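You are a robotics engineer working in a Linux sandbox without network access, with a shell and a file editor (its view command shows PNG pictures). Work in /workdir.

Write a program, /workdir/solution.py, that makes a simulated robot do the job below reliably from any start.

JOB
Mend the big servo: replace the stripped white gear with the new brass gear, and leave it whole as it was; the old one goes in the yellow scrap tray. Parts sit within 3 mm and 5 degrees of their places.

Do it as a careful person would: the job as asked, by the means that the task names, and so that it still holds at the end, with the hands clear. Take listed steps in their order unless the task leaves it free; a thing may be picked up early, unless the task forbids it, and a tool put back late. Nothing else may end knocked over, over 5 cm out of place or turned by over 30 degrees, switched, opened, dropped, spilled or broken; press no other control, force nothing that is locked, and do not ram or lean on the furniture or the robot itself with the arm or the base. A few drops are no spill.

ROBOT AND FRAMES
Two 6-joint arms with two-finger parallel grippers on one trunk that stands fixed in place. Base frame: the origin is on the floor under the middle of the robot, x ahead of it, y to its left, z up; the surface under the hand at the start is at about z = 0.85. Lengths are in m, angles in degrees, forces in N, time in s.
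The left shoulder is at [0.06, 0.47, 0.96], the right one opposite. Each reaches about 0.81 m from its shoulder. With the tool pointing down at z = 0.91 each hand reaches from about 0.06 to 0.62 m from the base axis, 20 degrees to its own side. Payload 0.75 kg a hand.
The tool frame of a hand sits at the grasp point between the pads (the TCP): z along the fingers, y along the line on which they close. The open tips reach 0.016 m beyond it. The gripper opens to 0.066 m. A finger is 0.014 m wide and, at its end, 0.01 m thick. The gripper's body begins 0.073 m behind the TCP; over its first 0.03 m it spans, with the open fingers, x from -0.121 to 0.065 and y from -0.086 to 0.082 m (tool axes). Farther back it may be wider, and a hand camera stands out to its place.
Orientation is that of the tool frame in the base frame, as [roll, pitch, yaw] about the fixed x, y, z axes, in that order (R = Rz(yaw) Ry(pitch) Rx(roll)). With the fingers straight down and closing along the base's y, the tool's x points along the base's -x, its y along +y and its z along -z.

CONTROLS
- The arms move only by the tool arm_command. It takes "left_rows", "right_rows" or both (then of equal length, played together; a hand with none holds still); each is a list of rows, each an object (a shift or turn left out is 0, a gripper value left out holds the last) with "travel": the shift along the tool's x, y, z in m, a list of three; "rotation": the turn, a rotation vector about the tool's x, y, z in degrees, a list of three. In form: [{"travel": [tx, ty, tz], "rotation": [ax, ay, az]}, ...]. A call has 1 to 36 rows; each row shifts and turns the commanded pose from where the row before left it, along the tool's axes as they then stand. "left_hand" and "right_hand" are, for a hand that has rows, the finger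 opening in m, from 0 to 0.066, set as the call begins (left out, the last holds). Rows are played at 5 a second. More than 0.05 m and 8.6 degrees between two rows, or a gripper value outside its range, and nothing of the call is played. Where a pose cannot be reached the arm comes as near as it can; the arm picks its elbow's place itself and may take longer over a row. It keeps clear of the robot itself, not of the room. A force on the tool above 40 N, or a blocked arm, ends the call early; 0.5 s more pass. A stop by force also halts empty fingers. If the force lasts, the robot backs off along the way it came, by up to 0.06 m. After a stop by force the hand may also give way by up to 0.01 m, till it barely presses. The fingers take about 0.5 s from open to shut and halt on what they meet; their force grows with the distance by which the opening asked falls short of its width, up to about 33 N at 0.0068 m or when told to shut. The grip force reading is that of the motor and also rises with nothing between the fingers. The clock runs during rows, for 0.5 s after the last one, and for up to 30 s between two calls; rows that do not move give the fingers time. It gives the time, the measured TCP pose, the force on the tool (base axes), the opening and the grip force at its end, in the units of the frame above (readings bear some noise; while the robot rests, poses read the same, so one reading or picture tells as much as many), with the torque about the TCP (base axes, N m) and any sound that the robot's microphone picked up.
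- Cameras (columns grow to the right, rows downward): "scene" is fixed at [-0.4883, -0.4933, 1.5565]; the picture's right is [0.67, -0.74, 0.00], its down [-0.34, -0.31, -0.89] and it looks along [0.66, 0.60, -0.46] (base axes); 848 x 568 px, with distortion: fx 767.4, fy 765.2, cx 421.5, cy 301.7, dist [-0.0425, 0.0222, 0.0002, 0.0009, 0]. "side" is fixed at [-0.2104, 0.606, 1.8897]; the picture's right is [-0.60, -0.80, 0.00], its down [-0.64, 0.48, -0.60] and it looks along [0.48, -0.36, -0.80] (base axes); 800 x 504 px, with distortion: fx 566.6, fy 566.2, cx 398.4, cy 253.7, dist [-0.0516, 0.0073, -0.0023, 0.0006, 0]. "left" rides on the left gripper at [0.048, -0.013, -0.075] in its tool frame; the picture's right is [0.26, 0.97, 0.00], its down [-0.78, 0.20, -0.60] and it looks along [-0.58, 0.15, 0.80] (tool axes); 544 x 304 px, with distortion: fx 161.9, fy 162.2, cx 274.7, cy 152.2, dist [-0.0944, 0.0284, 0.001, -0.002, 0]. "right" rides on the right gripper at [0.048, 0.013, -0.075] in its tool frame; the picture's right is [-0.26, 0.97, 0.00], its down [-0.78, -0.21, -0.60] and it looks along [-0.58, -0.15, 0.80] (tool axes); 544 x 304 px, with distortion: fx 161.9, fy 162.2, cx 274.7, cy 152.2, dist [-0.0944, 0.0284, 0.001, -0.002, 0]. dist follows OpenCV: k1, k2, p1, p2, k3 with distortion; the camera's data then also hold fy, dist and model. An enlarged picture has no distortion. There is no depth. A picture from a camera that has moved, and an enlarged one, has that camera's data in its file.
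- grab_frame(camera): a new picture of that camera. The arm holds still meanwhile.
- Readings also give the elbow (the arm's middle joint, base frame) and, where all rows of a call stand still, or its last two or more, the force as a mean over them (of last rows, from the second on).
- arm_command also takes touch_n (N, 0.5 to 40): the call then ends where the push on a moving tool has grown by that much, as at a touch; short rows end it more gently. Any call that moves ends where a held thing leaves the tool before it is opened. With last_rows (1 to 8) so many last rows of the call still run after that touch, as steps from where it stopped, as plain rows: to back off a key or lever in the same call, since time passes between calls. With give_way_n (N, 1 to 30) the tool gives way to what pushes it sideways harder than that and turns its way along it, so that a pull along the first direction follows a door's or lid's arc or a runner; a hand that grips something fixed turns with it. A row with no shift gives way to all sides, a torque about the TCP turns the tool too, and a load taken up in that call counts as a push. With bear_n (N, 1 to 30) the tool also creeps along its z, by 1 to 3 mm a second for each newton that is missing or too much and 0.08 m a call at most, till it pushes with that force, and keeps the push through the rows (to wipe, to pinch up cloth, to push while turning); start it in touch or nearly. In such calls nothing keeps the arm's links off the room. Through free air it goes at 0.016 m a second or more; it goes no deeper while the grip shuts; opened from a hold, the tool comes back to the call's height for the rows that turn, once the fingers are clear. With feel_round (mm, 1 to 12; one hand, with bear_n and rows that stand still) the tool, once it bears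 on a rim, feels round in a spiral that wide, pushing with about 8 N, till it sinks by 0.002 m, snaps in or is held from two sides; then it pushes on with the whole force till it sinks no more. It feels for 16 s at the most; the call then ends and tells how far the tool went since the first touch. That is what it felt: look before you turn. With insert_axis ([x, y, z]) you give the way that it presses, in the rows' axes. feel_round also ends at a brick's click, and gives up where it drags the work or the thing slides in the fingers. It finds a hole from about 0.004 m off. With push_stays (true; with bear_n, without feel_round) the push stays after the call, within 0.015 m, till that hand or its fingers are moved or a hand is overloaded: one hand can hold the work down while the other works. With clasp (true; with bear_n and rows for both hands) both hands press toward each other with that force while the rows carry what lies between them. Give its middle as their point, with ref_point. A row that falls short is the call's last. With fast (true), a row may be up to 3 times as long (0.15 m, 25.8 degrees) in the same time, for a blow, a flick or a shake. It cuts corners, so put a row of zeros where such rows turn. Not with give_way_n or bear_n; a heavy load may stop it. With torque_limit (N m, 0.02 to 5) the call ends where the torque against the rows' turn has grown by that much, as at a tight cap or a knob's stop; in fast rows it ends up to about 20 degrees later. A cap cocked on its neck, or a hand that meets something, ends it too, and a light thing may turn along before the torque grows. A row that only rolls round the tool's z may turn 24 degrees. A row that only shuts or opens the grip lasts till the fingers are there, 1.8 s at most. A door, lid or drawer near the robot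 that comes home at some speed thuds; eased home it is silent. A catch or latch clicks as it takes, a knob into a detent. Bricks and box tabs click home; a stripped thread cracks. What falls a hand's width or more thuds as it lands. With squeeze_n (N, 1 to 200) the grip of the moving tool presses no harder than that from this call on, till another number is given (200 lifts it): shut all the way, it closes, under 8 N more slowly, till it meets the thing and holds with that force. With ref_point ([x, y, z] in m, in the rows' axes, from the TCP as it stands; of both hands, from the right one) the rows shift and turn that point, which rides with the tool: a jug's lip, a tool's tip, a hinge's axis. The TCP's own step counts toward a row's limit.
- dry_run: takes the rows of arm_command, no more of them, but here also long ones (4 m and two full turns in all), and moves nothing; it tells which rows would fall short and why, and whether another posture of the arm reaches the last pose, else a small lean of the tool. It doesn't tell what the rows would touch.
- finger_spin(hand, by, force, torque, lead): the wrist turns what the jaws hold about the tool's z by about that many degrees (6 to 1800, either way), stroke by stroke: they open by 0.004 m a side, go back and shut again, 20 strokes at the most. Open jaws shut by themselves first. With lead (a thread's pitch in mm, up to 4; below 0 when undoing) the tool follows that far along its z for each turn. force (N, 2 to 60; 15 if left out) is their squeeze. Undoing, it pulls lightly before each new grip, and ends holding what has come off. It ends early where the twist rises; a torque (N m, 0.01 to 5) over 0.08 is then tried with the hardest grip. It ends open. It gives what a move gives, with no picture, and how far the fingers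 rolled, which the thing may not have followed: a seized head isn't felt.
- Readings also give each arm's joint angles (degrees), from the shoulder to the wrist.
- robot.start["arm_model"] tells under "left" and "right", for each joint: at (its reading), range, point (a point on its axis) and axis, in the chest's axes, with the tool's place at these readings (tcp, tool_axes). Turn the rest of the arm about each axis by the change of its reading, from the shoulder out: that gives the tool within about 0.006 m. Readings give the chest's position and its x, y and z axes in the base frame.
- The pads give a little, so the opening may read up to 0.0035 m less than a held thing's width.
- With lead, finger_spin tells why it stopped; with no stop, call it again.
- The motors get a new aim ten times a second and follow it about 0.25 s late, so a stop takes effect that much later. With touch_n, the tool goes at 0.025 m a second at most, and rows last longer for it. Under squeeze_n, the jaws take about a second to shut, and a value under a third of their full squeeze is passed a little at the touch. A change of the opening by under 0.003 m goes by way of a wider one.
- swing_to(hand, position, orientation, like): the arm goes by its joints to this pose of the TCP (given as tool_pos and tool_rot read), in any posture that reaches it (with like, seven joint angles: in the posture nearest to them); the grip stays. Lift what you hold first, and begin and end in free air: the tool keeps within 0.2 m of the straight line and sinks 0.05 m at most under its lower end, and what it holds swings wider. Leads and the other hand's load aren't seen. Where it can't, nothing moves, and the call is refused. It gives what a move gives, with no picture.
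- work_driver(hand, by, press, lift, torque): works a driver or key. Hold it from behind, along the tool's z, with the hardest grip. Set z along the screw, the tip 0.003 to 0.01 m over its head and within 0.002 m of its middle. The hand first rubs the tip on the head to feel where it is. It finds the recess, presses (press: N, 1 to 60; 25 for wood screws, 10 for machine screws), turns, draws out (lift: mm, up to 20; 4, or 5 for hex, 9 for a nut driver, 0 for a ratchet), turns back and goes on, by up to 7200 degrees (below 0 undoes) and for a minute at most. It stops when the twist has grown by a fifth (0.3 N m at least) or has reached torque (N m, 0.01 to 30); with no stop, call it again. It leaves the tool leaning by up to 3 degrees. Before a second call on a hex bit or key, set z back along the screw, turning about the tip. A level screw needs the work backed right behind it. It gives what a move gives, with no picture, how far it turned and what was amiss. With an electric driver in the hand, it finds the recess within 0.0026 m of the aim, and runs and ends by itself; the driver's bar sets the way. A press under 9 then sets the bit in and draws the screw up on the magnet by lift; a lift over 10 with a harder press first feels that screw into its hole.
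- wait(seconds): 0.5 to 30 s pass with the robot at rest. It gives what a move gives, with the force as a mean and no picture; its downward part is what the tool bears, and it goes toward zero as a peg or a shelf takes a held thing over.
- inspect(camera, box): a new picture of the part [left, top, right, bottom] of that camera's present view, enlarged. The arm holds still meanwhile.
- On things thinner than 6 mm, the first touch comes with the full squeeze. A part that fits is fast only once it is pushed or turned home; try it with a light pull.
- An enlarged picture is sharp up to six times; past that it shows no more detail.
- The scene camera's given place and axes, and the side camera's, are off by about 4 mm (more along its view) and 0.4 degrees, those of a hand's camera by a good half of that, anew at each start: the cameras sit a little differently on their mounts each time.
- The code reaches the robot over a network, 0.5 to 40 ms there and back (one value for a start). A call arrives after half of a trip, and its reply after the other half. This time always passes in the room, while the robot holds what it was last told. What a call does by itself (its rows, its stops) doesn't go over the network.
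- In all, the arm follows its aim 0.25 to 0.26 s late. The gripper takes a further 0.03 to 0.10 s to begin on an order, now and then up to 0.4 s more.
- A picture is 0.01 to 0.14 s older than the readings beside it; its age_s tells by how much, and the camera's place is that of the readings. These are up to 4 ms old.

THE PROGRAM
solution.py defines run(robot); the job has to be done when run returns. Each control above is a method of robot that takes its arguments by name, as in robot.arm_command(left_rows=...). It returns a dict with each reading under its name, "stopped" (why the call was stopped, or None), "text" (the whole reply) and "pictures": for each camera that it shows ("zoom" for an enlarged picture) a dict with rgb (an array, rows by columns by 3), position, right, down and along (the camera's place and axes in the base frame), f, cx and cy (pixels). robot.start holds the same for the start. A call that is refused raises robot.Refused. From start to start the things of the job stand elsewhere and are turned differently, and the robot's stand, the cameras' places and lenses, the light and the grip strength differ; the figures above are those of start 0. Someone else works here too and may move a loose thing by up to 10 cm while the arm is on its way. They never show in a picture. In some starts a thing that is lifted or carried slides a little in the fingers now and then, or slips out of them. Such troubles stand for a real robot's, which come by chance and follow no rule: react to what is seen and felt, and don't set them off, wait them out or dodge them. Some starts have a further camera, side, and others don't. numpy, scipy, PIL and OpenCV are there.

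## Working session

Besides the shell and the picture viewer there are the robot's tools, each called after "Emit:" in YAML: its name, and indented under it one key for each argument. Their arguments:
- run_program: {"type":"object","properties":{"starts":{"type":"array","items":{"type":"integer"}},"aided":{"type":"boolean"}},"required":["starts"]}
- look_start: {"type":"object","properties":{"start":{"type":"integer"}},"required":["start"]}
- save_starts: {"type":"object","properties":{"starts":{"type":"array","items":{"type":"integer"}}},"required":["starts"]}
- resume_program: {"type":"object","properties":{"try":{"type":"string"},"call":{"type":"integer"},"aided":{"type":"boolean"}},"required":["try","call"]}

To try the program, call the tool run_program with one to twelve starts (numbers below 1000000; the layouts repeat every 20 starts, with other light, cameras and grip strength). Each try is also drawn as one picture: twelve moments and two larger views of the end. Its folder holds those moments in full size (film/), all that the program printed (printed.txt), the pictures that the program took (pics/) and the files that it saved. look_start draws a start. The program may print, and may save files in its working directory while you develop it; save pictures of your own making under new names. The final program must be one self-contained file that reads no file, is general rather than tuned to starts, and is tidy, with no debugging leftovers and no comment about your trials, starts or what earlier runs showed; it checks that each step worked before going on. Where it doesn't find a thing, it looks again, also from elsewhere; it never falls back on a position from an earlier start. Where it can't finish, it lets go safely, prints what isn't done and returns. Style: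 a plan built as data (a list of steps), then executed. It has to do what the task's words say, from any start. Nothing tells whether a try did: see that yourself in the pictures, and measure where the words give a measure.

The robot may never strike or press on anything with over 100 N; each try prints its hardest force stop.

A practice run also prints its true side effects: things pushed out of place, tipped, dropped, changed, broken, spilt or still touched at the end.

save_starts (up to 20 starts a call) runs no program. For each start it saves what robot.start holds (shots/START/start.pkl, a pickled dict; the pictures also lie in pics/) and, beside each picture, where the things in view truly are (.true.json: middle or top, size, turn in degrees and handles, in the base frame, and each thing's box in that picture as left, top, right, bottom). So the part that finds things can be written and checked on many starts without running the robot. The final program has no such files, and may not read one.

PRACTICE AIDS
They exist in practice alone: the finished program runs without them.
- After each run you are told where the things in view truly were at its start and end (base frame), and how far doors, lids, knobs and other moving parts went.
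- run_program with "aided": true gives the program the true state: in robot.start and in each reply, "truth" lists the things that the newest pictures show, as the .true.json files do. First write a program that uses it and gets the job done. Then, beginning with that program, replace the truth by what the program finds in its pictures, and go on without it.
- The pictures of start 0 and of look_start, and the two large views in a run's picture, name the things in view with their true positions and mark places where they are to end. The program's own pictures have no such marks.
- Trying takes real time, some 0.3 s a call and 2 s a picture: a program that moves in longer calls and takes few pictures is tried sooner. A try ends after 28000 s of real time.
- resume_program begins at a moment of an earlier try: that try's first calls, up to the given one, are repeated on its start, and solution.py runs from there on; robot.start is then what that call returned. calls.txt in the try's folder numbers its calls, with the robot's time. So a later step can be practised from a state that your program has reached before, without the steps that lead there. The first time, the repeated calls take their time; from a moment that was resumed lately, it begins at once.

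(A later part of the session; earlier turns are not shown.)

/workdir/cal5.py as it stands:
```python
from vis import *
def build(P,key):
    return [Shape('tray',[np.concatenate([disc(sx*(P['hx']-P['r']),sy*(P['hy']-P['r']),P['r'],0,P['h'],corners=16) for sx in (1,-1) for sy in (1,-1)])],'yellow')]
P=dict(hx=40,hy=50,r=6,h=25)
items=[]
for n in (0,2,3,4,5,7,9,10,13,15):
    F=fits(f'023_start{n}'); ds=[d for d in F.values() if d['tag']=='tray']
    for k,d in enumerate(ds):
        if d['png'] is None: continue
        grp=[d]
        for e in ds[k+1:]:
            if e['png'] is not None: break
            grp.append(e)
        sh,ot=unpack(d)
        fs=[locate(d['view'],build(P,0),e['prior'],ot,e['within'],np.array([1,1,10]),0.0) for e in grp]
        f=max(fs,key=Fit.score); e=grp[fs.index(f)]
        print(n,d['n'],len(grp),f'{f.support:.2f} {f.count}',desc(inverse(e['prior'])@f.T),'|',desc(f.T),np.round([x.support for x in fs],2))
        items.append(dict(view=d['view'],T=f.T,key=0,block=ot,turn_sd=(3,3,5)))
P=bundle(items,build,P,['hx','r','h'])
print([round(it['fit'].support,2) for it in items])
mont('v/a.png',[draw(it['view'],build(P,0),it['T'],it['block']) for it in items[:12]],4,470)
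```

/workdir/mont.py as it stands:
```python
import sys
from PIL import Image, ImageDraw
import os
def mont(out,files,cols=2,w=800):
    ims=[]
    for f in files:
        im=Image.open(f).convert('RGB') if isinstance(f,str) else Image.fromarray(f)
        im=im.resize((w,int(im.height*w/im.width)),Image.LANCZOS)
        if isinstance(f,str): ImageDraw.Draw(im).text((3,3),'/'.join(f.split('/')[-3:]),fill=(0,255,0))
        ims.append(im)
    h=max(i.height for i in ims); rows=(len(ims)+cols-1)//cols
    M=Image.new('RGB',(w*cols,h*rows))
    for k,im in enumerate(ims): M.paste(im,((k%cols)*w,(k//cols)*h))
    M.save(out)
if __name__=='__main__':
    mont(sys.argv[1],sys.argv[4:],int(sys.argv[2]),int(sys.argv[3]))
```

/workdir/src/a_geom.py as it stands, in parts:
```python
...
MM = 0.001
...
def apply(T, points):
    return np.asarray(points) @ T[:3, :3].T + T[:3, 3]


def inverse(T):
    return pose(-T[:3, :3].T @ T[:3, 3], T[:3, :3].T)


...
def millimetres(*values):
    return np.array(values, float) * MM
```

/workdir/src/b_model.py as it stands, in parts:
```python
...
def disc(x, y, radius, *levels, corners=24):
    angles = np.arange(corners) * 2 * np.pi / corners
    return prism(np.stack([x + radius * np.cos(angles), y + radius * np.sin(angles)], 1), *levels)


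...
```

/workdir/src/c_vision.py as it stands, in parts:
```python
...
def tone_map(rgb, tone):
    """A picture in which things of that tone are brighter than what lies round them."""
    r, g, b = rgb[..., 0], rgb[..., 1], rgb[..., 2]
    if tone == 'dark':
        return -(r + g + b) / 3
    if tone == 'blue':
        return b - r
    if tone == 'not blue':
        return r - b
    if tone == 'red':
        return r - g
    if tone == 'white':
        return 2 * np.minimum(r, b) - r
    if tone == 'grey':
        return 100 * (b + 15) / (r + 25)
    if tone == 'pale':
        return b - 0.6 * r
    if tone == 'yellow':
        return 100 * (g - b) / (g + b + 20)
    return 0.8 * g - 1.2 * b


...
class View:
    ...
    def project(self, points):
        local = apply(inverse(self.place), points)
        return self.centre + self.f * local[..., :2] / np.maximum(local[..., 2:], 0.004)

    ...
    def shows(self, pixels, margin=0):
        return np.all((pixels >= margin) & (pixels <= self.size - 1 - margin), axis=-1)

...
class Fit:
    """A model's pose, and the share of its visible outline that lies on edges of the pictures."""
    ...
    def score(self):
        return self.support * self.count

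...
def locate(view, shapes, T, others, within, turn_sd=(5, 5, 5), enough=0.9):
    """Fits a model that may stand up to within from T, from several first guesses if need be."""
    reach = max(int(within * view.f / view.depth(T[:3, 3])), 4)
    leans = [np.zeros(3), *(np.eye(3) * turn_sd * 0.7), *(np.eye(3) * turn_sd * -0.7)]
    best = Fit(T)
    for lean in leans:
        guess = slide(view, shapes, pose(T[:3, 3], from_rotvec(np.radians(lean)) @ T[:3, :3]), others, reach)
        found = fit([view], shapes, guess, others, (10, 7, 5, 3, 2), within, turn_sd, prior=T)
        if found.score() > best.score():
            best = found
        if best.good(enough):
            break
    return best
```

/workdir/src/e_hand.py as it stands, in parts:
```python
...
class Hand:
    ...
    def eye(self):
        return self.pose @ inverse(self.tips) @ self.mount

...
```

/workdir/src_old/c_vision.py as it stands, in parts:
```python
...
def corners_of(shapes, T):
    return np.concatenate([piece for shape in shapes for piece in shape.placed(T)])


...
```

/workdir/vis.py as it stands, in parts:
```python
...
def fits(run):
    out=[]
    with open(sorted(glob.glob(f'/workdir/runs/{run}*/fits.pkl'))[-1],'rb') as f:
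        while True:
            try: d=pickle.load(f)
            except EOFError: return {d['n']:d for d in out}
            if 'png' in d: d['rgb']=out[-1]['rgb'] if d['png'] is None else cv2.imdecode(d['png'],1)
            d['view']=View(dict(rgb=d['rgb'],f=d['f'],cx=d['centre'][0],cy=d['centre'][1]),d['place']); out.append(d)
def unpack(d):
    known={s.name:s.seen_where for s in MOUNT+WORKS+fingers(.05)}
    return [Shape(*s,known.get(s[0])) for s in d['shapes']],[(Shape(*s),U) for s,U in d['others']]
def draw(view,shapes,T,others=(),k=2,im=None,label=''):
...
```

View /workdir/v/a.png

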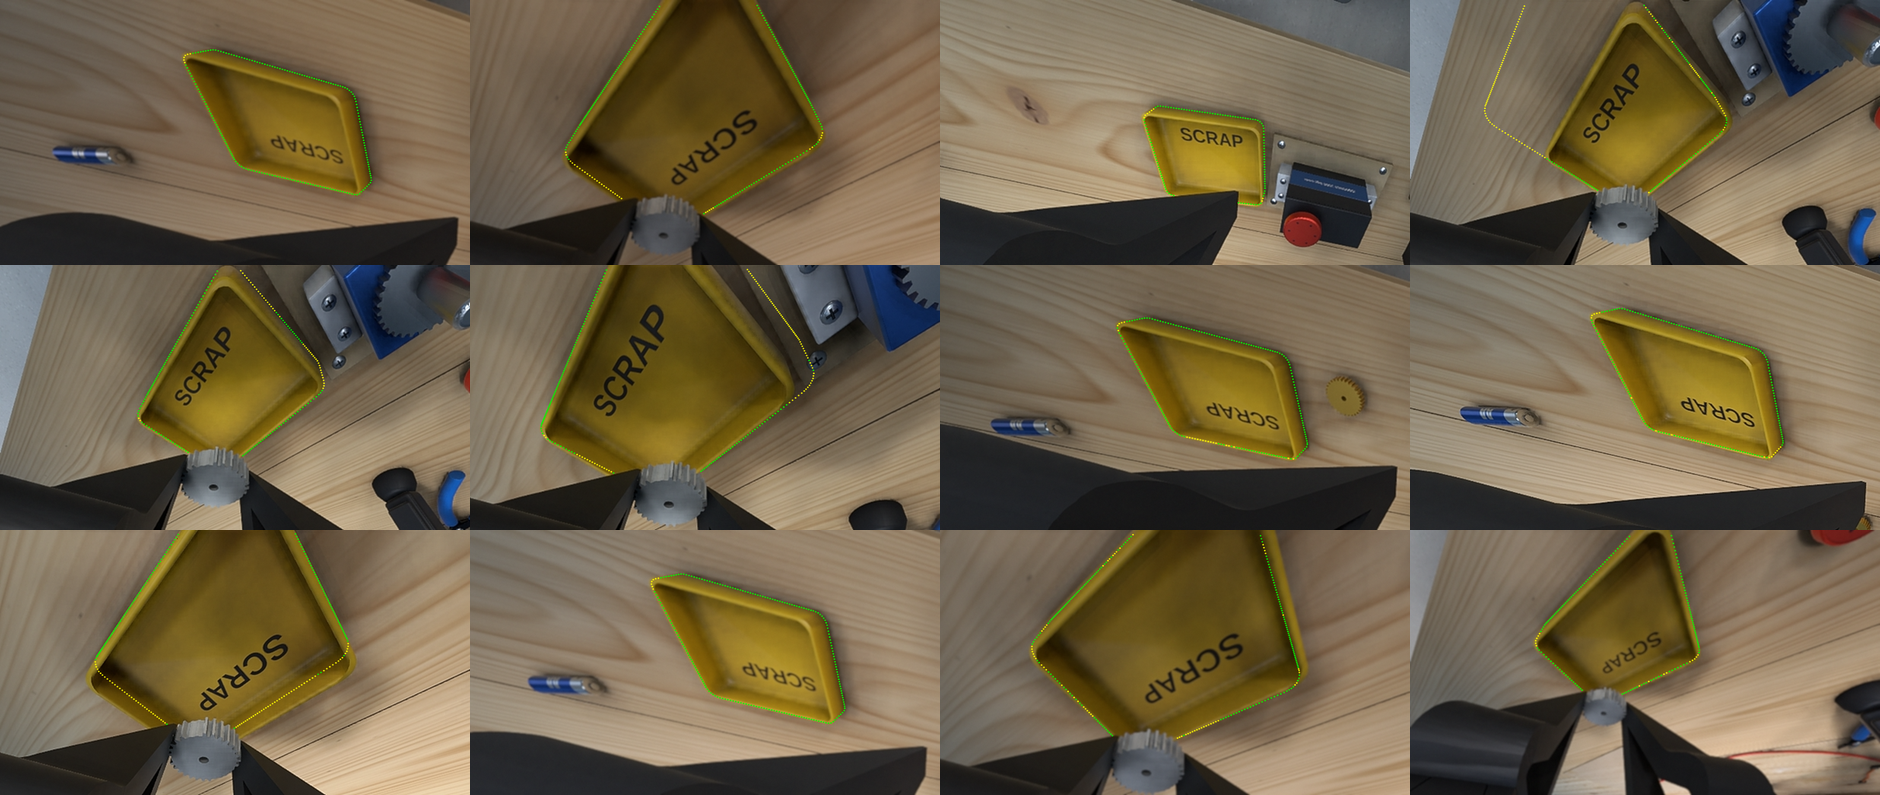

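```bash
cd /workdir && python3 - <<'E'
s=open('src/c_vision.py').read()
s=s.replace("""    leans = [np.zeros(3), *(np.eye(3) * turn_sd * 0.7), *(np.eye(3) * turn_sd * -0.7)]
""","""    spread = np.ptp(np.clip(view.project(corners_of(shapes, T)), 0, view.size), axis=0).max()
    reaches = [wide for wide in (28, 20, 14) if wide < 0.7 * reach * spread / view.f] + [10, 7, 5, 3, 2]
    leans = [np.zeros(3), *(np.eye(3) * turn_sd * 0.7), *(np.eye(3) * turn_sd * -0.7)]
""").replace("others, (10, 7, 5, 3, 2), within","others, reaches, within")
open('src/c_vision.py','w').write(s)
s=open('cal5.py').read()
s=s.replace("disc(sx*(P['hx']-P['r']),sy*(P['hy']-P['r']),P['r'],0,P['h'],corners=16) for sx in (1,-1) for sy in (1,-1)]","disc(sx*(P['hx']-P['r']),sy*(P['hy']-P['r']),P['r']-t,z,corners=16) for sx in (1,-1) for sy in (1,-1) for t,z in ((P['t'],0),(0,P['h']))]")
s=s.replace("h=25)","h=25,t=1.5)").replace("['hx','r','h']","['hx','r','t']").replace("f=max(fs,key=Fit.score)","f=max(fs,key=lambda f:f.score()*(abs(f.T[2,3]-.848)<.018))").replace(",np.round([x.support for x in fs],2)","")
open('cal5.py','w').write(s)
E
python3 cal5.py
```

```text
0 8 11 0.94 194 [ 6.81  1.70 -4.93] [ 1.07 -0.49  0.43] | [350.87 -55.96 837.79] [ 1.07 -0.49  0.43]
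0 53 1 0.90 199 [-2.15  7.98  5.35] [ 0.19 -0.85 -1.05] | [351.04 -51.38 840.22] [ 0.51 -1.08 -0.76]
2 9 11 0.93 113 [10.01 -1.43 -7.84] [ -0.42   0.01 -13.43] | [366.34 -28.18 836.36] [-0.41 -0.06  6.57]
2 73 1 0.49 103 [  0.27 -14.58 -14.99] [ 0.05 -0.01  0.11] | [343.62 -15.01 870.35] [ -6.58  -1.82 -85.04]
2 74 11 0.69 132 [ 1.00  9.39  4.75] [  0.04   0.04 -26.56] | [367.59 -20.57 848.95] [   0.07   -0.04 -171.81]
2 88 1 0.60 125 [ 3.94  6.89 -2.68] [-4.18  2.82  0.05] | [364.88 -26.14 846.18] [  -8.15    5.30 -171.85]
3 6 11 0.91 188 [ 5.51  4.66 -2.35] [ 1.03 -0.31  0.78] | [ 409.03 -158.52  841.87] [ 1.03 -0.31  0.78]
4 7 11 0.92 195 [ 5.34  2.35 -1.46] [ 1.03 -0.51  0.14] | [ 339.04    3.53  842.50] [ 1.03 -0.51  0.14]
4 71 1 0.93 205 [-4.14  6.82  4.72] [-0.30  0.76 -0.85] | [ 337.65    6.30  843.15] [ 0.01  0.33 -0.88]
5 9 11 0.94 200 [-2.16  3.04  2.42] [ 0.54 -0.15  0.08] | [ 447.55    0.59  846.26] [ 0.81 -0.43  0.69]
5 57 1 0.89 208 [-6.94  8.38  5.03] [ 0.09  1.21 -1.27] | [ 442.70    5.87  848.88] [ 0.36  0.93 -0.65]
5 58 11 0.96 160 [ 0.62 -9.26 -2.32] [ -0.46   0.79 -21.26] | [ 442.70    5.32  847.96] [-0.59  0.70 -0.65]
5 72 1 0.72 140 [-2.70 -1.81 -0.93] [ 0.27 -0.09 -0.08] | [ 450.59   15.36  869.08] [ -3.45  -1.31 -90.73]
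7 14 11 0.86 173 [ 6.65  3.27 -7.40] [-0.15 -0.44 20.29] | [ 394.37 -161.05  844.53] [-0.22 -0.41  0.29]
7 79 1 0.78 208 [  2.78  11.43   3.45] [ 1.02  0.74  0.46] | [ 397.99 -150.02  849.37] [ 1.20  0.41  0.95]
9 7 10 0.91 91 [22.80  5.99 -6.54] [-0.06 -0.05 39.83] | [ 440.99 -154.51  840.33] [-0.07 -0.03 -0.17]
9 54 1 0.91 314 [-9.23  1.76  9.34] [-0.95  1.11  1.58] | [ 431.63 -150.06  854.45] [ 0.68 -0.01  2.31]
10 7 11 0.94 193 [ 7.16  1.72 -3.13] [  0.85  -0.77 -19.91] | [358.91 -94.62 848.10] [ 0.96 -0.61  0.09]
10 51 1 0.75 189 [-0.15  3.14  3.83] [ 0.74 -3.96  0.07] | [361.31 -95.12 848.44] [ 0.97 -4.38  0.00]
13 9 10 0.89 84 [ 21.98 -10.82  -6.45] [-0.04 -0.18  0.10] | [ 445.79 -153.53  843.02] [-0.04 -0.18  0.10]
13 56 1 0.76 202 [-7.54 -4.90  4.06] [-1.13 -1.41  1.55] | [ 438.96 -157.44  849.53] [-0.11 -2.17  2.20]
15 6 11 0.91 192 [ 5.71  4.48 -1.98] [ 1.30 -0.60  0.58] | [ 400.77 -146.95  843.51] [ 1.30 -0.60  0.58]
15 54 1 0.57 151 [-6.16 -1.34  5.51] [ 1.04 -0.63 -0.64] | [ 397.34 -152.56  844.88] [ 1.39 -1.01 -0.29]
5 [ 0.85  0.36] {'hx': 40.08, 'r': 6.02, 't': 1.39}
3 [ 0.85  0.34] {'hx': 40.08, 'r': 5.87, 't': 1.29}
2 [ 0.84  0.32] {'hx': 40.05, 'r': 5.75, 't': 1.23}
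2 [ 0.84  0.32] {'hx': 40.03, 'r': 5.66, 't': 1.22}
[0.93, 0.9, 0.92, 0.48, 0.72, 0.81, 0.91, 0.92, 0.91, 0.94, 0.89, 0.98, 0.71, 0.83, 0.81, 0.92, 0.9, 0.94, 0.78, 0.88, 0.78, 0.9, 0.59]
```

```bash
cd /workdir && sed -i "s/for it in items\[:12\]\],4,470/for it in [items[k] for k in (0,4,5,8,13,14,18,20,22)]],3,620/" cal5.py && python3 cal5.py >/dev/null
```

```text
(no output)
```

View /workdir/v/a.png

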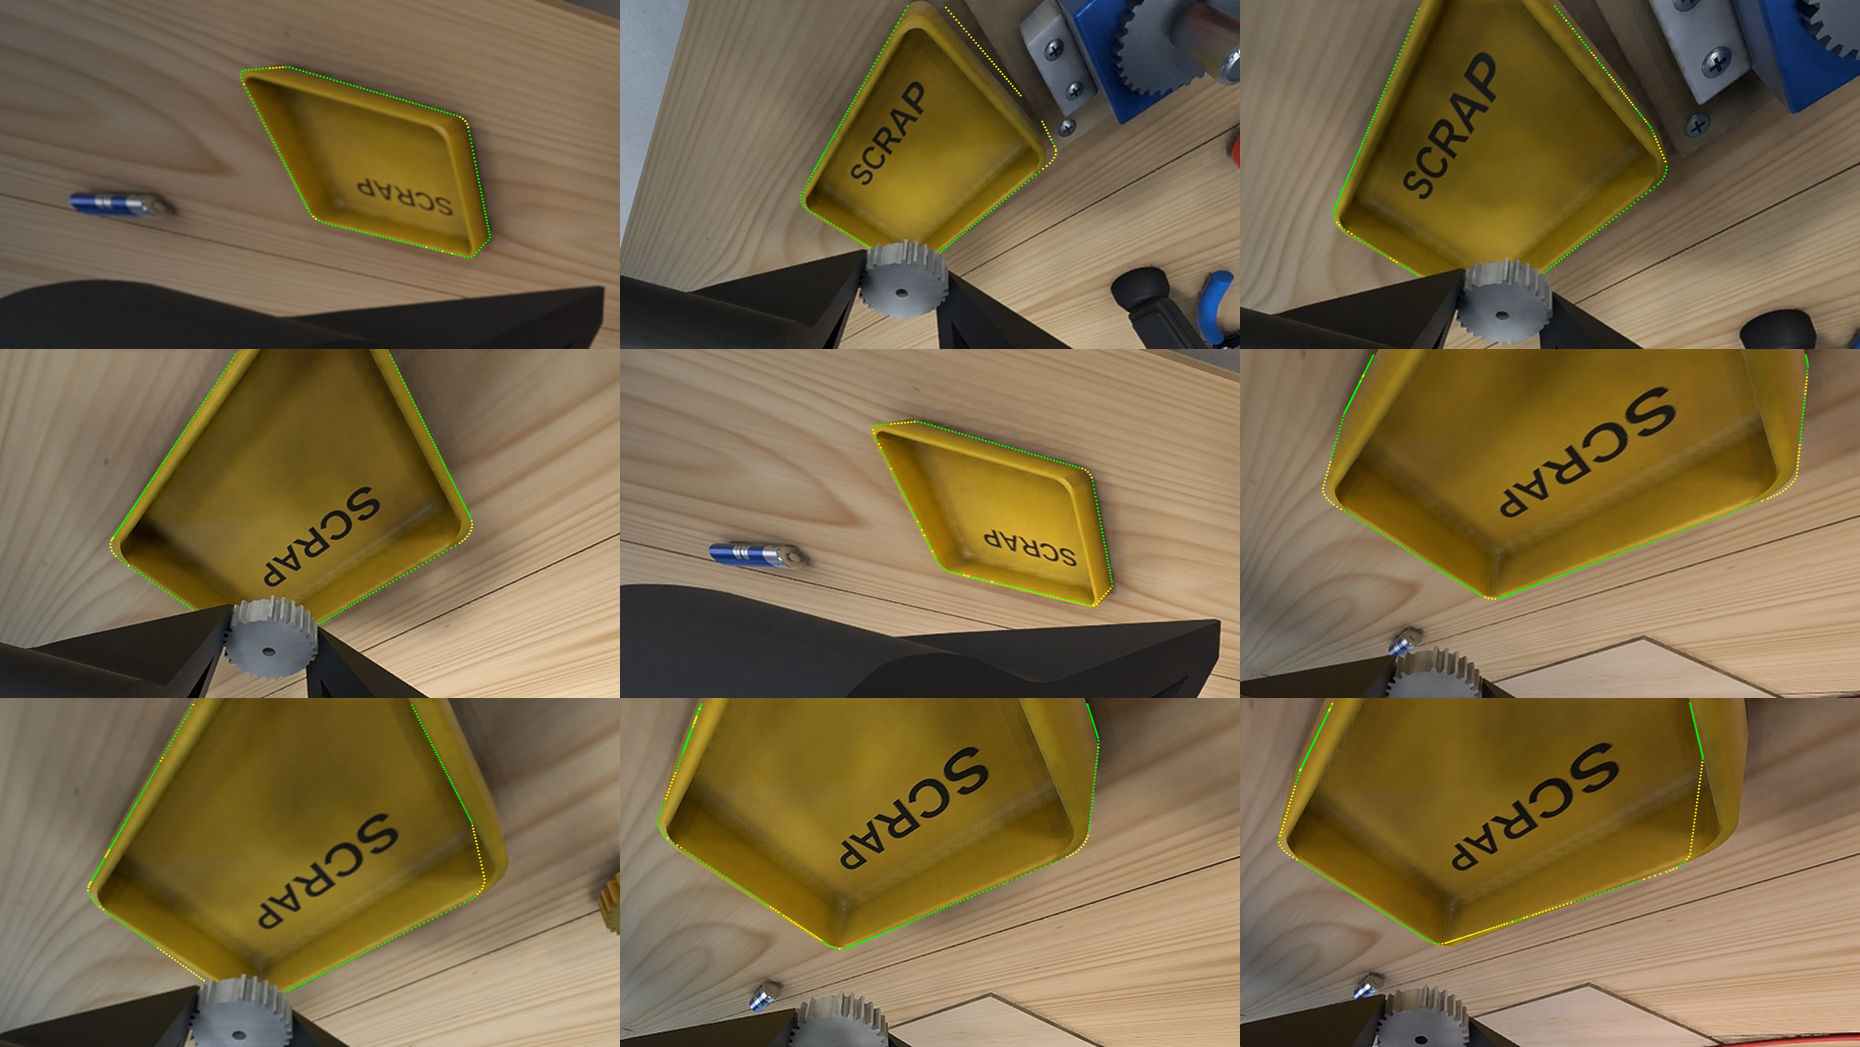

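```bash
cd /workdir && python3 - <<'E'
s=open('src/c_vision.py').read()
s=s.replace("""        return 100 * (g - b) / (g + b + 20)
""","""        share = cv2.GaussianBlur((g - b) / (g + b + 20), (0, 0), 0.8)
        return 200 * np.clip(share / np.percentile(share, 99.5), 0.52, 0.7)
""")
open('src/c_vision.py','w').write(s)
E
sed -i "s/r=6,h=25,t=1.5/r=8,h=25,t=1.5/; s/\['hx','r','t'\]/['hx','r','t','h']/" cal5.py; python3 cal5.py | cut -c1-14,62-200
```

```text
0 8 11 0.89 17[354.88 -61.71 830.95] [-0.67 -0.01  0.03]
0 53 1 0.95 200.75 -51.53 839.54] [ 0.30  0.00 -0.75]
2 9 11 0.84 99.91 -29.58 834.64] [-0.54 -0.49  7.02]
2 73 1 0.50 10[342.87 -15.99 869.88] [ -6.38  -1.91 -84.68]
2 74 11 0.72 169.77 -25.71 844.19] [ 1.40 -1.33  8.69]
2 88 1 0.57 115.37 -27.77 845.90] [  -8.44    5.85 -171.68]
3 6 11 0.81 16 | [ 413.60 -165.61  833.42] [-0.57  0.24  0.13]
4 7 11 0.80 16[343.63  -3.44 833.94] [-0.91  0.17 -0.81]
4 71 1 0.98 2137.68    6.40  842.27] [ 0.39  0.71 -0.90]
5 9 11 0.83 17[452.21  -5.90 838.75] [-0.92  0.12  0.14]
5 57 1 0.96 2142.99    5.29  846.62] [-1.23  0.92 -0.62]
5 58 11 1.00 1443.23    4.99  847.74] [-0.69  0.94 -0.61]
5 72 1 0.71 1351.01   15.20  868.88] [ -3.29  -1.48 -90.74]
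7 14 11 0.80 1 [ 397.30 -164.77  841.00] [-0.77  0.23 -0.14]
7 79 1 0.68 17[ 401.92 -151.22  846.54] [-0.44  2.72 -1.34]
9 7 10 0.86 824.17 -156.55  838.55] [-0.12 -0.67  1.14]
9 54 1 0.97 3032.86 -149.99  853.10] [-0.29  0.04  0.62]
10 7 11 0.82 1 [ 363.93 -102.00  839.11] [-1.08  0.49 -1.01]
10 51 1 0.93 260.11 -90.46 848.88] [-0.61 -0.62 -0.21]
13 9 10 0.91 8[ 448.59 -155.77  841.20] [-0.20 -0.57  0.56]
13 56 1 0.78 1439.89 -160.57  848.21] [-0.13 -1.97  1.57]
15 6 11 0.83 1 [ 405.23 -154.16  834.89] [-0.85  0.25 -0.34]
15 54 1 0.71 1397.64 -152.92  844.31] [ 0.30 -2.96  0.26]
5 [ 0.84  0.358}
3 [ 0.75  0.352}
2 [ 0.77  0.34}
2 [ 0.79  0.355}
[0.9, 0.91, 0..96, 0.99, 0.71, 0.85, 0.59, 0.88, 0.71, 0.89, 0.55, 0.92, 0.4, 0.84, 0.51]
```

View /workdir/v/a.png

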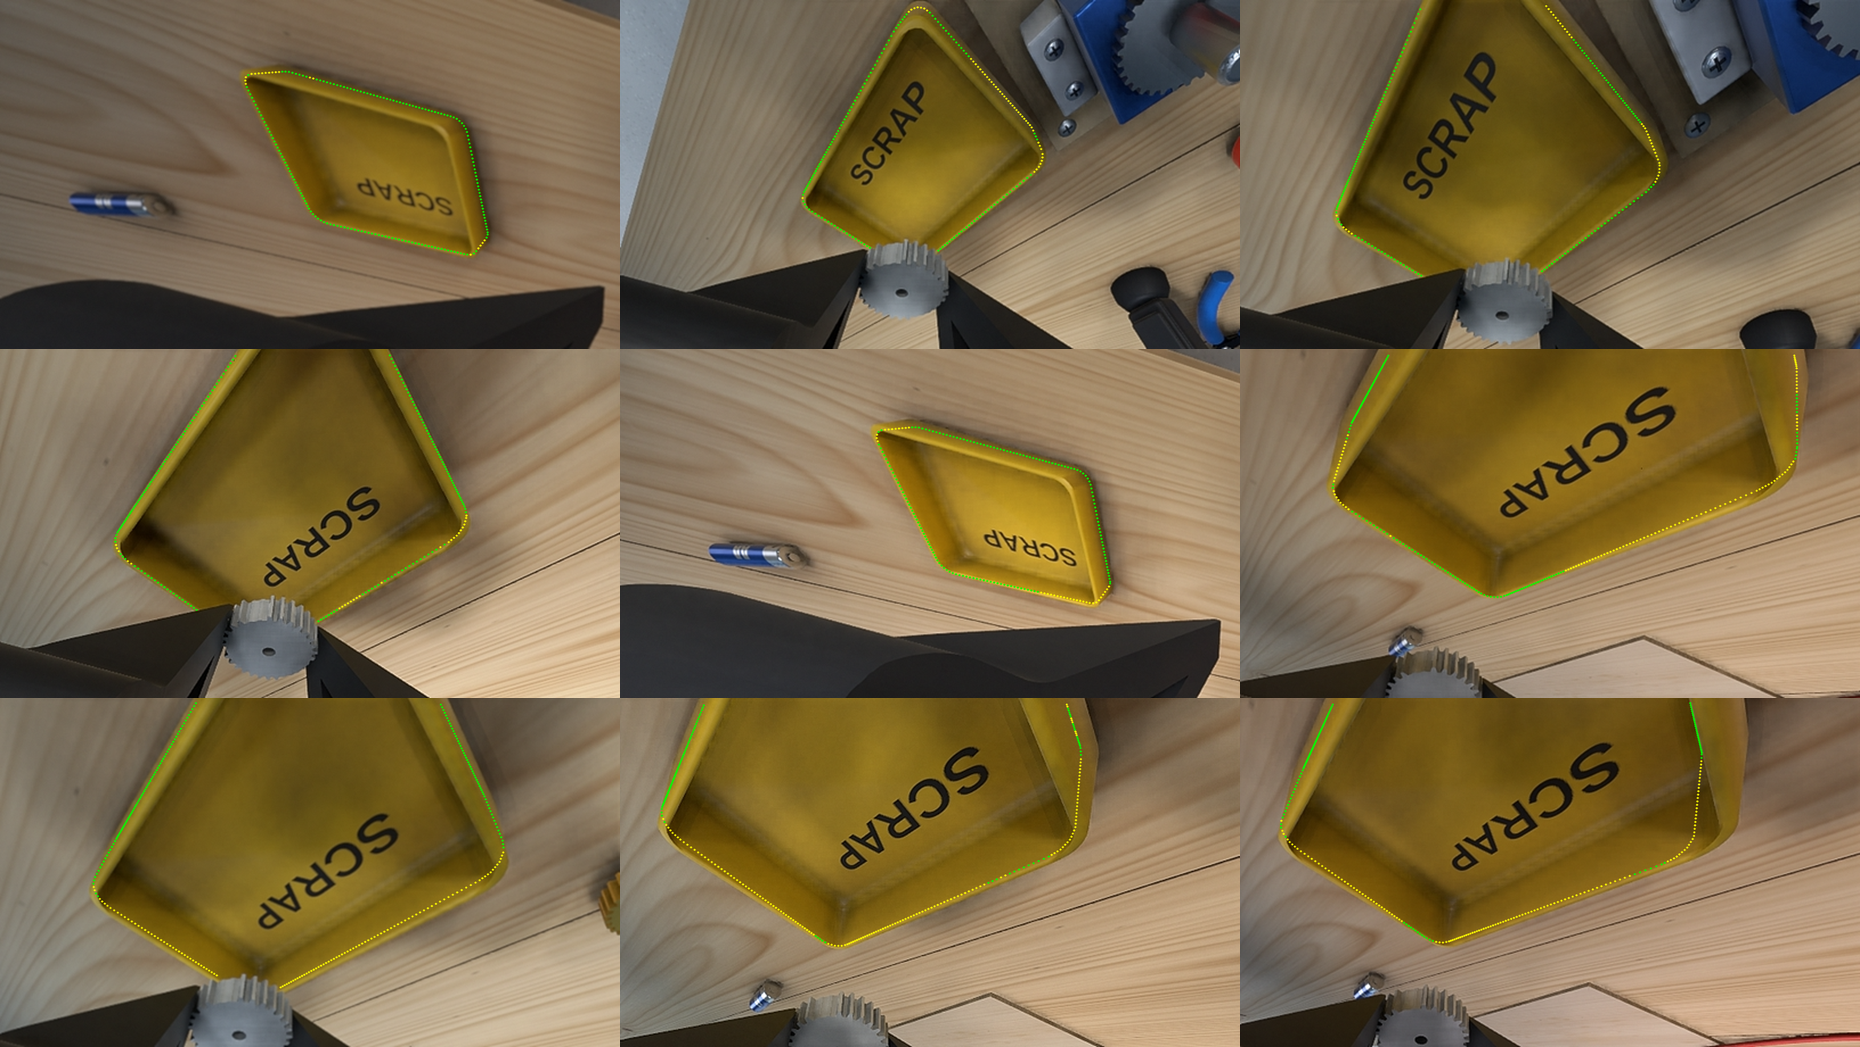

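```bash
cd /workdir && sed -i 's/99.5), 0.52, 0.7)/99.5), 0.36, 0.6)/' src/c_vision.py && python3 cal5.py | awk '{ if ($0 ~ /\|/) {split($0,a,"|"); print $1,$2,$4,$5,a[2]} else print }' | cut -c1-100
python3 - <<'E'
from vis import *
ims=[]
for n in (0,3,4,5,7,9,10,13):
    F=fits(f'023_start{n}'); ds=[d for d in F.values() if d['tag']=='white' and d['png'] is not None]
    print(n,[(d['n'],round(d['support'],2)) for d in ds])
    if n in (0,3,5,9):
        for d in ds[:3]:
            sh,ot=unpack(d); ims.append(draw(d['view'],sh,d['T'],ot)[100:550,250:850])
mont('v/a.png',ims,6,310)
E
```

```text
0 8 0.90 184  [351.94 -57.38 836.49] [ 0.20 -0.22  0.29]
0 53 0.95 209  [350.68 -51.34 840.52] [ 0.19 -0.57 -0.83]
2 9 0.94 114  [365.54 -27.25 840.43] [-0.60 -0.22  6.82]
2 73 0.49 101  [342.24 -14.84 871.97] [ -6.47  -1.83 -85.02]
2 74 0.79 147  [369.24 -24.69 846.45] [   2.49    1.97 -171.31]
2 88 0.57 118  [365.04 -27.01 846.99] [  -8.57    5.31 -171.78]
3 6 0.90 184  [ 410.72 -161.02  839.10] [ 0.17 -0.17  0.60]
4 7 0.89 187  [ 340.87    0.85  839.29] [-0.03 -0.29 -0.20]
4 71 0.99 216  [ 337.60    6.43  842.96] [ 0.03  0.41 -0.96]
5 9 0.90 187  [449.04  -1.29 844.45] [-0.02 -0.17  0.51]
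5 57 0.98 228  [ 442.39    5.91  848.72] [ 0.31  0.75 -0.59]
5 58 0.98 163  [ 442.60    5.49  849.74] [ 0.11  0.43 -0.60]
5 72 0.70 134  [ 450.59   15.56  869.88] [ -3.31  -1.28 -90.79]
7 14 0.89 177  [ 394.34 -160.21  846.66] [ 0.01 -0.18  0.41]
7 79 0.82 212  [ 401.37 -150.84  847.24] [-1.13  2.28 -1.93]
9 7 0.90 87  [ 441.42 -153.52  842.06] [-0.06 -0.39  0.31]
9 54 0.97 310  [ 432.32 -149.82  853.77] [ 0.01 -0.13  1.29]
10 7 0.90 182  [360.85 -97.44 844.87] [-0.15 -0.13 -0.30]
10 51 0.92 236  [359.56 -89.72 850.73] [ 0.56 -0.69 -0.27]
13 9 0.89 82  [ 446.13 -152.63  844.64] [-0.07 -0.38  0.22]
13 56 0.83 207  [ 439.61 -157.77  849.26] [-1.84 -0.89  0.50]
15 6 0.90 186  [ 402.54 -149.91  840.14] [-0.01 -0.17  0.14]
15 54 0.78 206  [ 396.46 -146.31  846.92] [-0.80  0.29 -0.14]
5 [ 0.88  0.29] {'hx': 39.91, 'r': 8.39, 't': 1.38, 'h': 21.58}
3 [ 0.61  0.31] {'hx': 39.77, 'r': 8.73, 't': 1.39, 'h': 20.2}
2 [ 0.63  0.26] {'hx': 39.69, 'r': 8.78, 't': 1.33, 'h': 19.51}
2 [ 0.66  0.28] {'hx': 39.65, 'r': 8.75, 't': 1.29, 'h': 19.19}
[0.8, 0.62, 0.93, 0.4, 0.8, 0.57, 0.81, 0.75, 0.63, 0.71, 0.54, 0.98, 0.55, 0.95, 0.24, 0.76, 0.45, 
0 [(44, 0.46), (47, 0.52), (50, 0.73)]
3 []
4 [(62, 0.46), (65, 0.54), (68, 0.77)]
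5 [(45, 0.48), (48, 0.44), (51, 0.41), (54, 0.73), (69, 0.75)]
7 [(70, 0.53), (73, 0.54), (76, 0.49)]
9 [(42, 0.47), (45, 0.59), (48, 0.41), (51, 0.4)]
10 [(42, 0.46), (45, 0.55), (48, 0.7)]
13 [(44, 0.48), (47, 0.55), (50, 0.32), (53, 0.51)]
```

View /workdir/v/a.png

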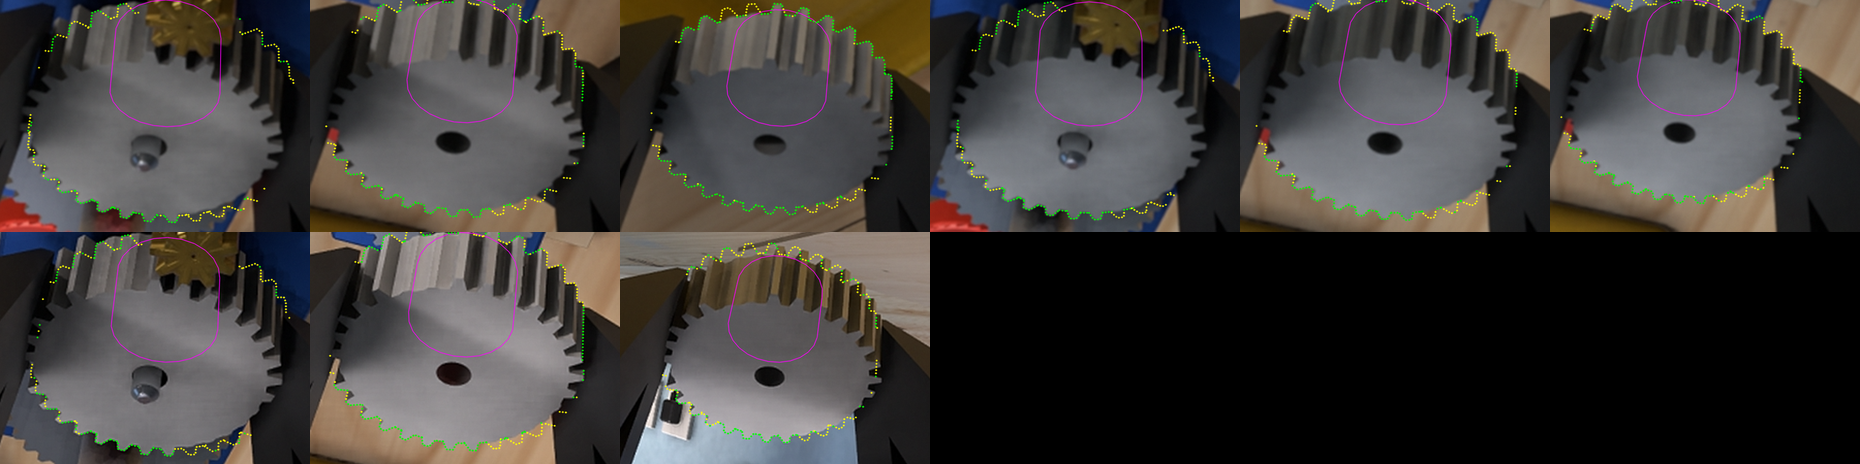

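```bash
cd /workdir && python3 - <<'E'
from vis import *
ims=[]
for n in (0,2,4,9):
    F=fits(f'023_start{n}'); ds=[d for d in F.values() if d['tag']=='servo' and d['support']>.7]
    k=0
    for d in ds:
        v=d['view']; T=d['T']
        if v.size[0]!=544: continue
        c=v.project(apply(T,millimetres(-10,110,-44)))
        if not v.shows(c,40) or k>=2: continue
        k+=1
        xs,ys=np.meshgrid(np.arange(-60,40,.25),np.arange(60,160,.25),indexing='ij')
        p=v.project(apply(T,np.stack([xs,ys,xs*0-44],-1)*MM)).astype(np.float32)
        im=cv2.remap(v.rgb,p[...,0],p[...,1],cv2.INTER_CUBIC).clip(0,255).astype(np.uint8).copy()
        for t in range(0,400,40):
            cv2.line(im,(t,0),(t,6),(255,0,0)); cv2.line(im,(0,t),(6,t),(255,0,0))
            cv2.putText(im,str(60+t//4),(t,18),0,.35,(0,255,0)); cv2.putText(im,str(-60+t//4),(8,t+4),0,.35,(0,255,0))
        ims.append(im); print(n,d['n'],apply(inverse(T),v.place[:3,3])*1000)
mont('v/a.png',ims,4,400)
E
```

```text
0 4 [-144.80  107.47  223.63]
0 6 [-146.46  109.17  222.58]
2 5 [-141.54  113.67  221.15]
2 7 [-143.22  116.17  219.19]
4 3 [-154.60  124.58  214.16]
4 5 [-151.52  119.72  211.99]
9 3 [-149.22  121.89  215.34]
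9 5 [-150.01  121.26  216.29]
```

View /workdir/v/a.png

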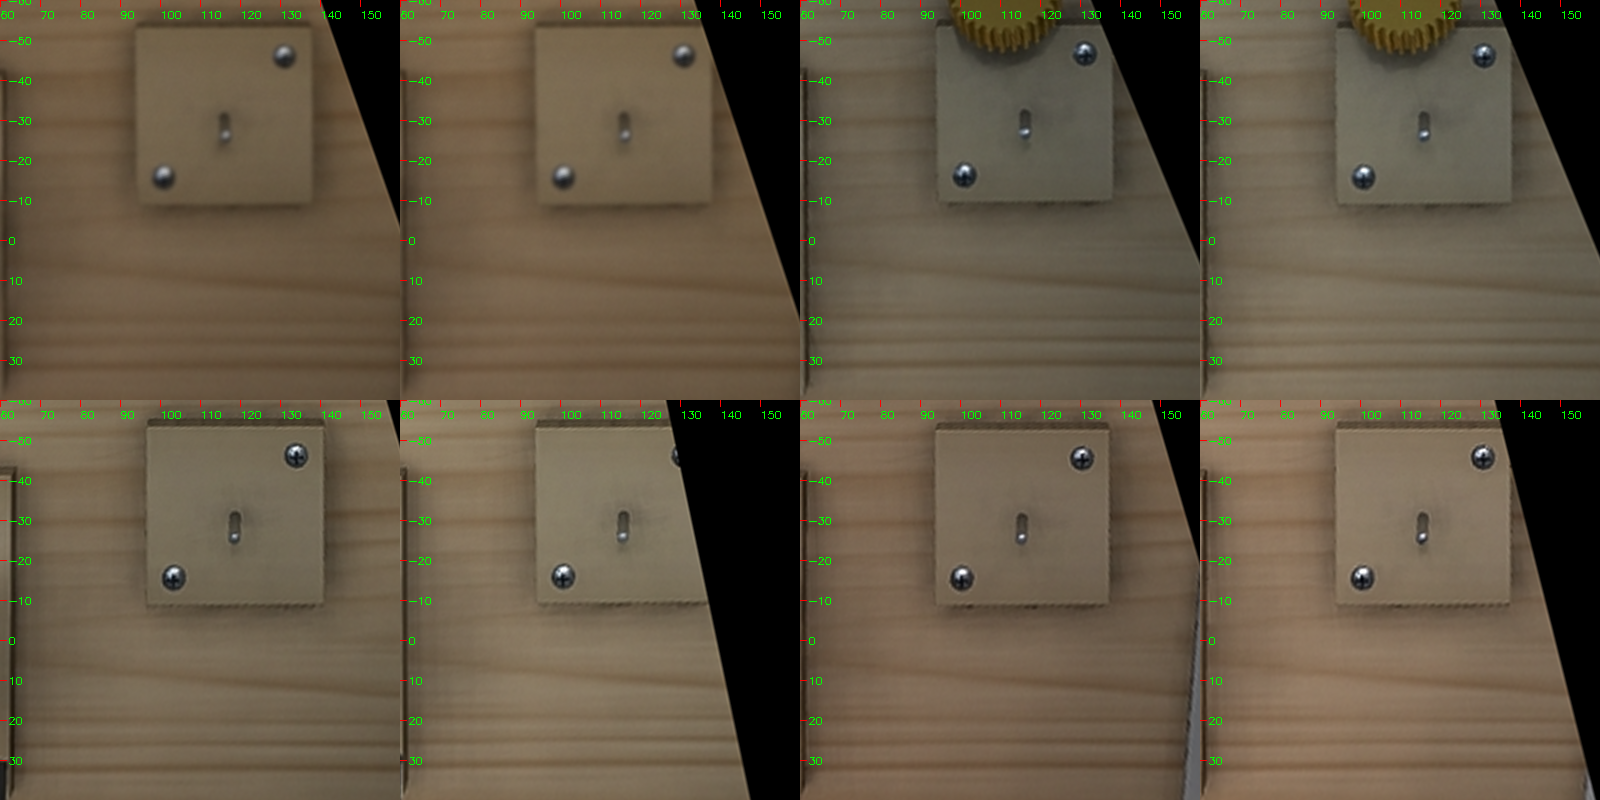

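```bash
cd /workdir && for n in 0 4 5 7 9 10 15 13; do echo "== $n: $(grep 'TRUE new brass' runs/023_start$n/log.txt | tail -1 | sed 's/  */ /g') | $(grep '@held brass' runs/023_start$n/log.txt | tail -1 | sed 's/.*off//; s/F.*//; s/  */ /g') | W $(grep '@held white' runs/023_start$n/log.txt | head -1 | sed 's/.*off//; s/F.*//; s/  */ /g') | $(grep 'TRUE red' runs/023_start$n/log.txt | tail -1 | sed 's/  */ /g')"; done; python3 - <<'E'
from vis import *
F=fits('023_start9'); ds=[d for d in F.values() if d['tag']=='servo' and d['png'] is not None]
ws=[d['n'] for d in F.values() if d['tag']=='white']; bs=[d['n'] for d in F.values() if d['tag']=='brass']
a=[d for d in ds if d['n']<ws[0]][-3]; b=[d for d in ds if d['n']<bs[-1]][-1]
ims=[]
for d in (a,b):
    v=d['view'];T=d['T']; xs,ys=np.meshgrid(np.arange(-22,22,.1),np.arange(-30,30,.1),indexing='ij')
    p=v.project(apply(T,np.stack([xs,ys,xs*0+16],-1)*MM)).astype(np.float32)
    im=cv2.remap(v.rgb,p[...,0],p[...,1],cv2.INTER_CUBIC).clip(0,255).astype(np.uint8).copy(); cv2.line(im,(0,220),(600,220),(255,0,0)); ims.append(im)
mont('v/a.png',ims,2,600)
E
```

```text
== 0:  TRUE new brass gear [ 0.0 1.0 8.0] yaw -84.0 tilt 0 |  [ 0.4 -0.6 0.0] [-0.3 -0.3 -0.3]  | W  [ 0.5 0.4 0.7] [-0.5 0.0 6.5]  |  TRUE red servo horn [ -4.0 -110.0 -42.0] yaw -90.0 tilt 0
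== 4:  TRUE new brass gear [ 96.0 -113.0 -42.0] yaw 8.0 tilt 0 |  | W  [ 0.4 0.0 0.2] [-0.4 -0.2 6.0]  |  TRUE red servo horn [ -5.0 -110.0 -42.0] yaw -90.0 tilt 0
== 5:  TRUE new brass gear [ 0.0 1.0 8.0] yaw 72.0 tilt 0 |  [ 0.2 -0.5 -0.1] [-0.3 -0.5 -0.2]  | W  [ 0.2 0.2 0.6] [-0.4 -0.2 -6.0]  |  TRUE red servo horn [ -6.0 -110.0 -42.0] yaw -90.0 tilt 0
== 7:  TRUE new brass gear [ 0.0 1.0 8.0] yaw 132.0 tilt 0 |  [-0.0 -0.2 -0.3] [-0.3 -0.1 -0.3]  | W  [-0.0 0.2 0.6] [-0.3 0.2 -6.4]  |  TRUE red servo horn [ 0.0 -19.0 34.0] yaw -90.0 tilt 0
== 9:  TRUE new brass gear [ 0.0 1.0 8.0] yaw 96.0 tilt 0 |  [ 0.8 -0.1 -0.2] [-0.2 -0.2 -0.1]  | W  [ 0.6 0.4 0.3] [-0.2 -0.4 5.9]  |  TRUE red servo horn [ 0.0 -19.0 34.0] yaw -90.0 tilt 0
== 10:  TRUE new brass gear [ 0.0 1.0 8.0] yaw -13.0 tilt 0 |  [ 0.4 -0.5 -0.0] [-0.3 0.4 -0.6]  | W  [-0.3 -0.1 0.4] [-0.8 -0.2 -6.1]  |  TRUE red servo horn [ 0.0 -19.0 34.0] yaw -90.0 tilt 0
== 15:  TRUE new brass gear [ 0.0 1.0 8.0] yaw 108.0 tilt 0 |  [ 0.4 -0.2 -0.4] [-0.5 -0.3 0.1]  | W  [ 0.4 0.0 0.5] [-0.4 -0.4 -6.1]  |  TRUE red servo horn [ 0.0 -19.0 34.0] yaw -90.0 tilt 0
== 13:  TRUE new brass gear [ 0.0 1.0 8.0] yaw -24.0 tilt 0 |  [ 0.0 -0.9 0.1] [-0.3 -0.3 -0.1]  | W  [-0.3 -0.1 0.2] [-0.8 0.8 5.7]  |  TRUE red servo horn [-73.0 0.0 -42.0] yaw 8.0 tilt 0
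```

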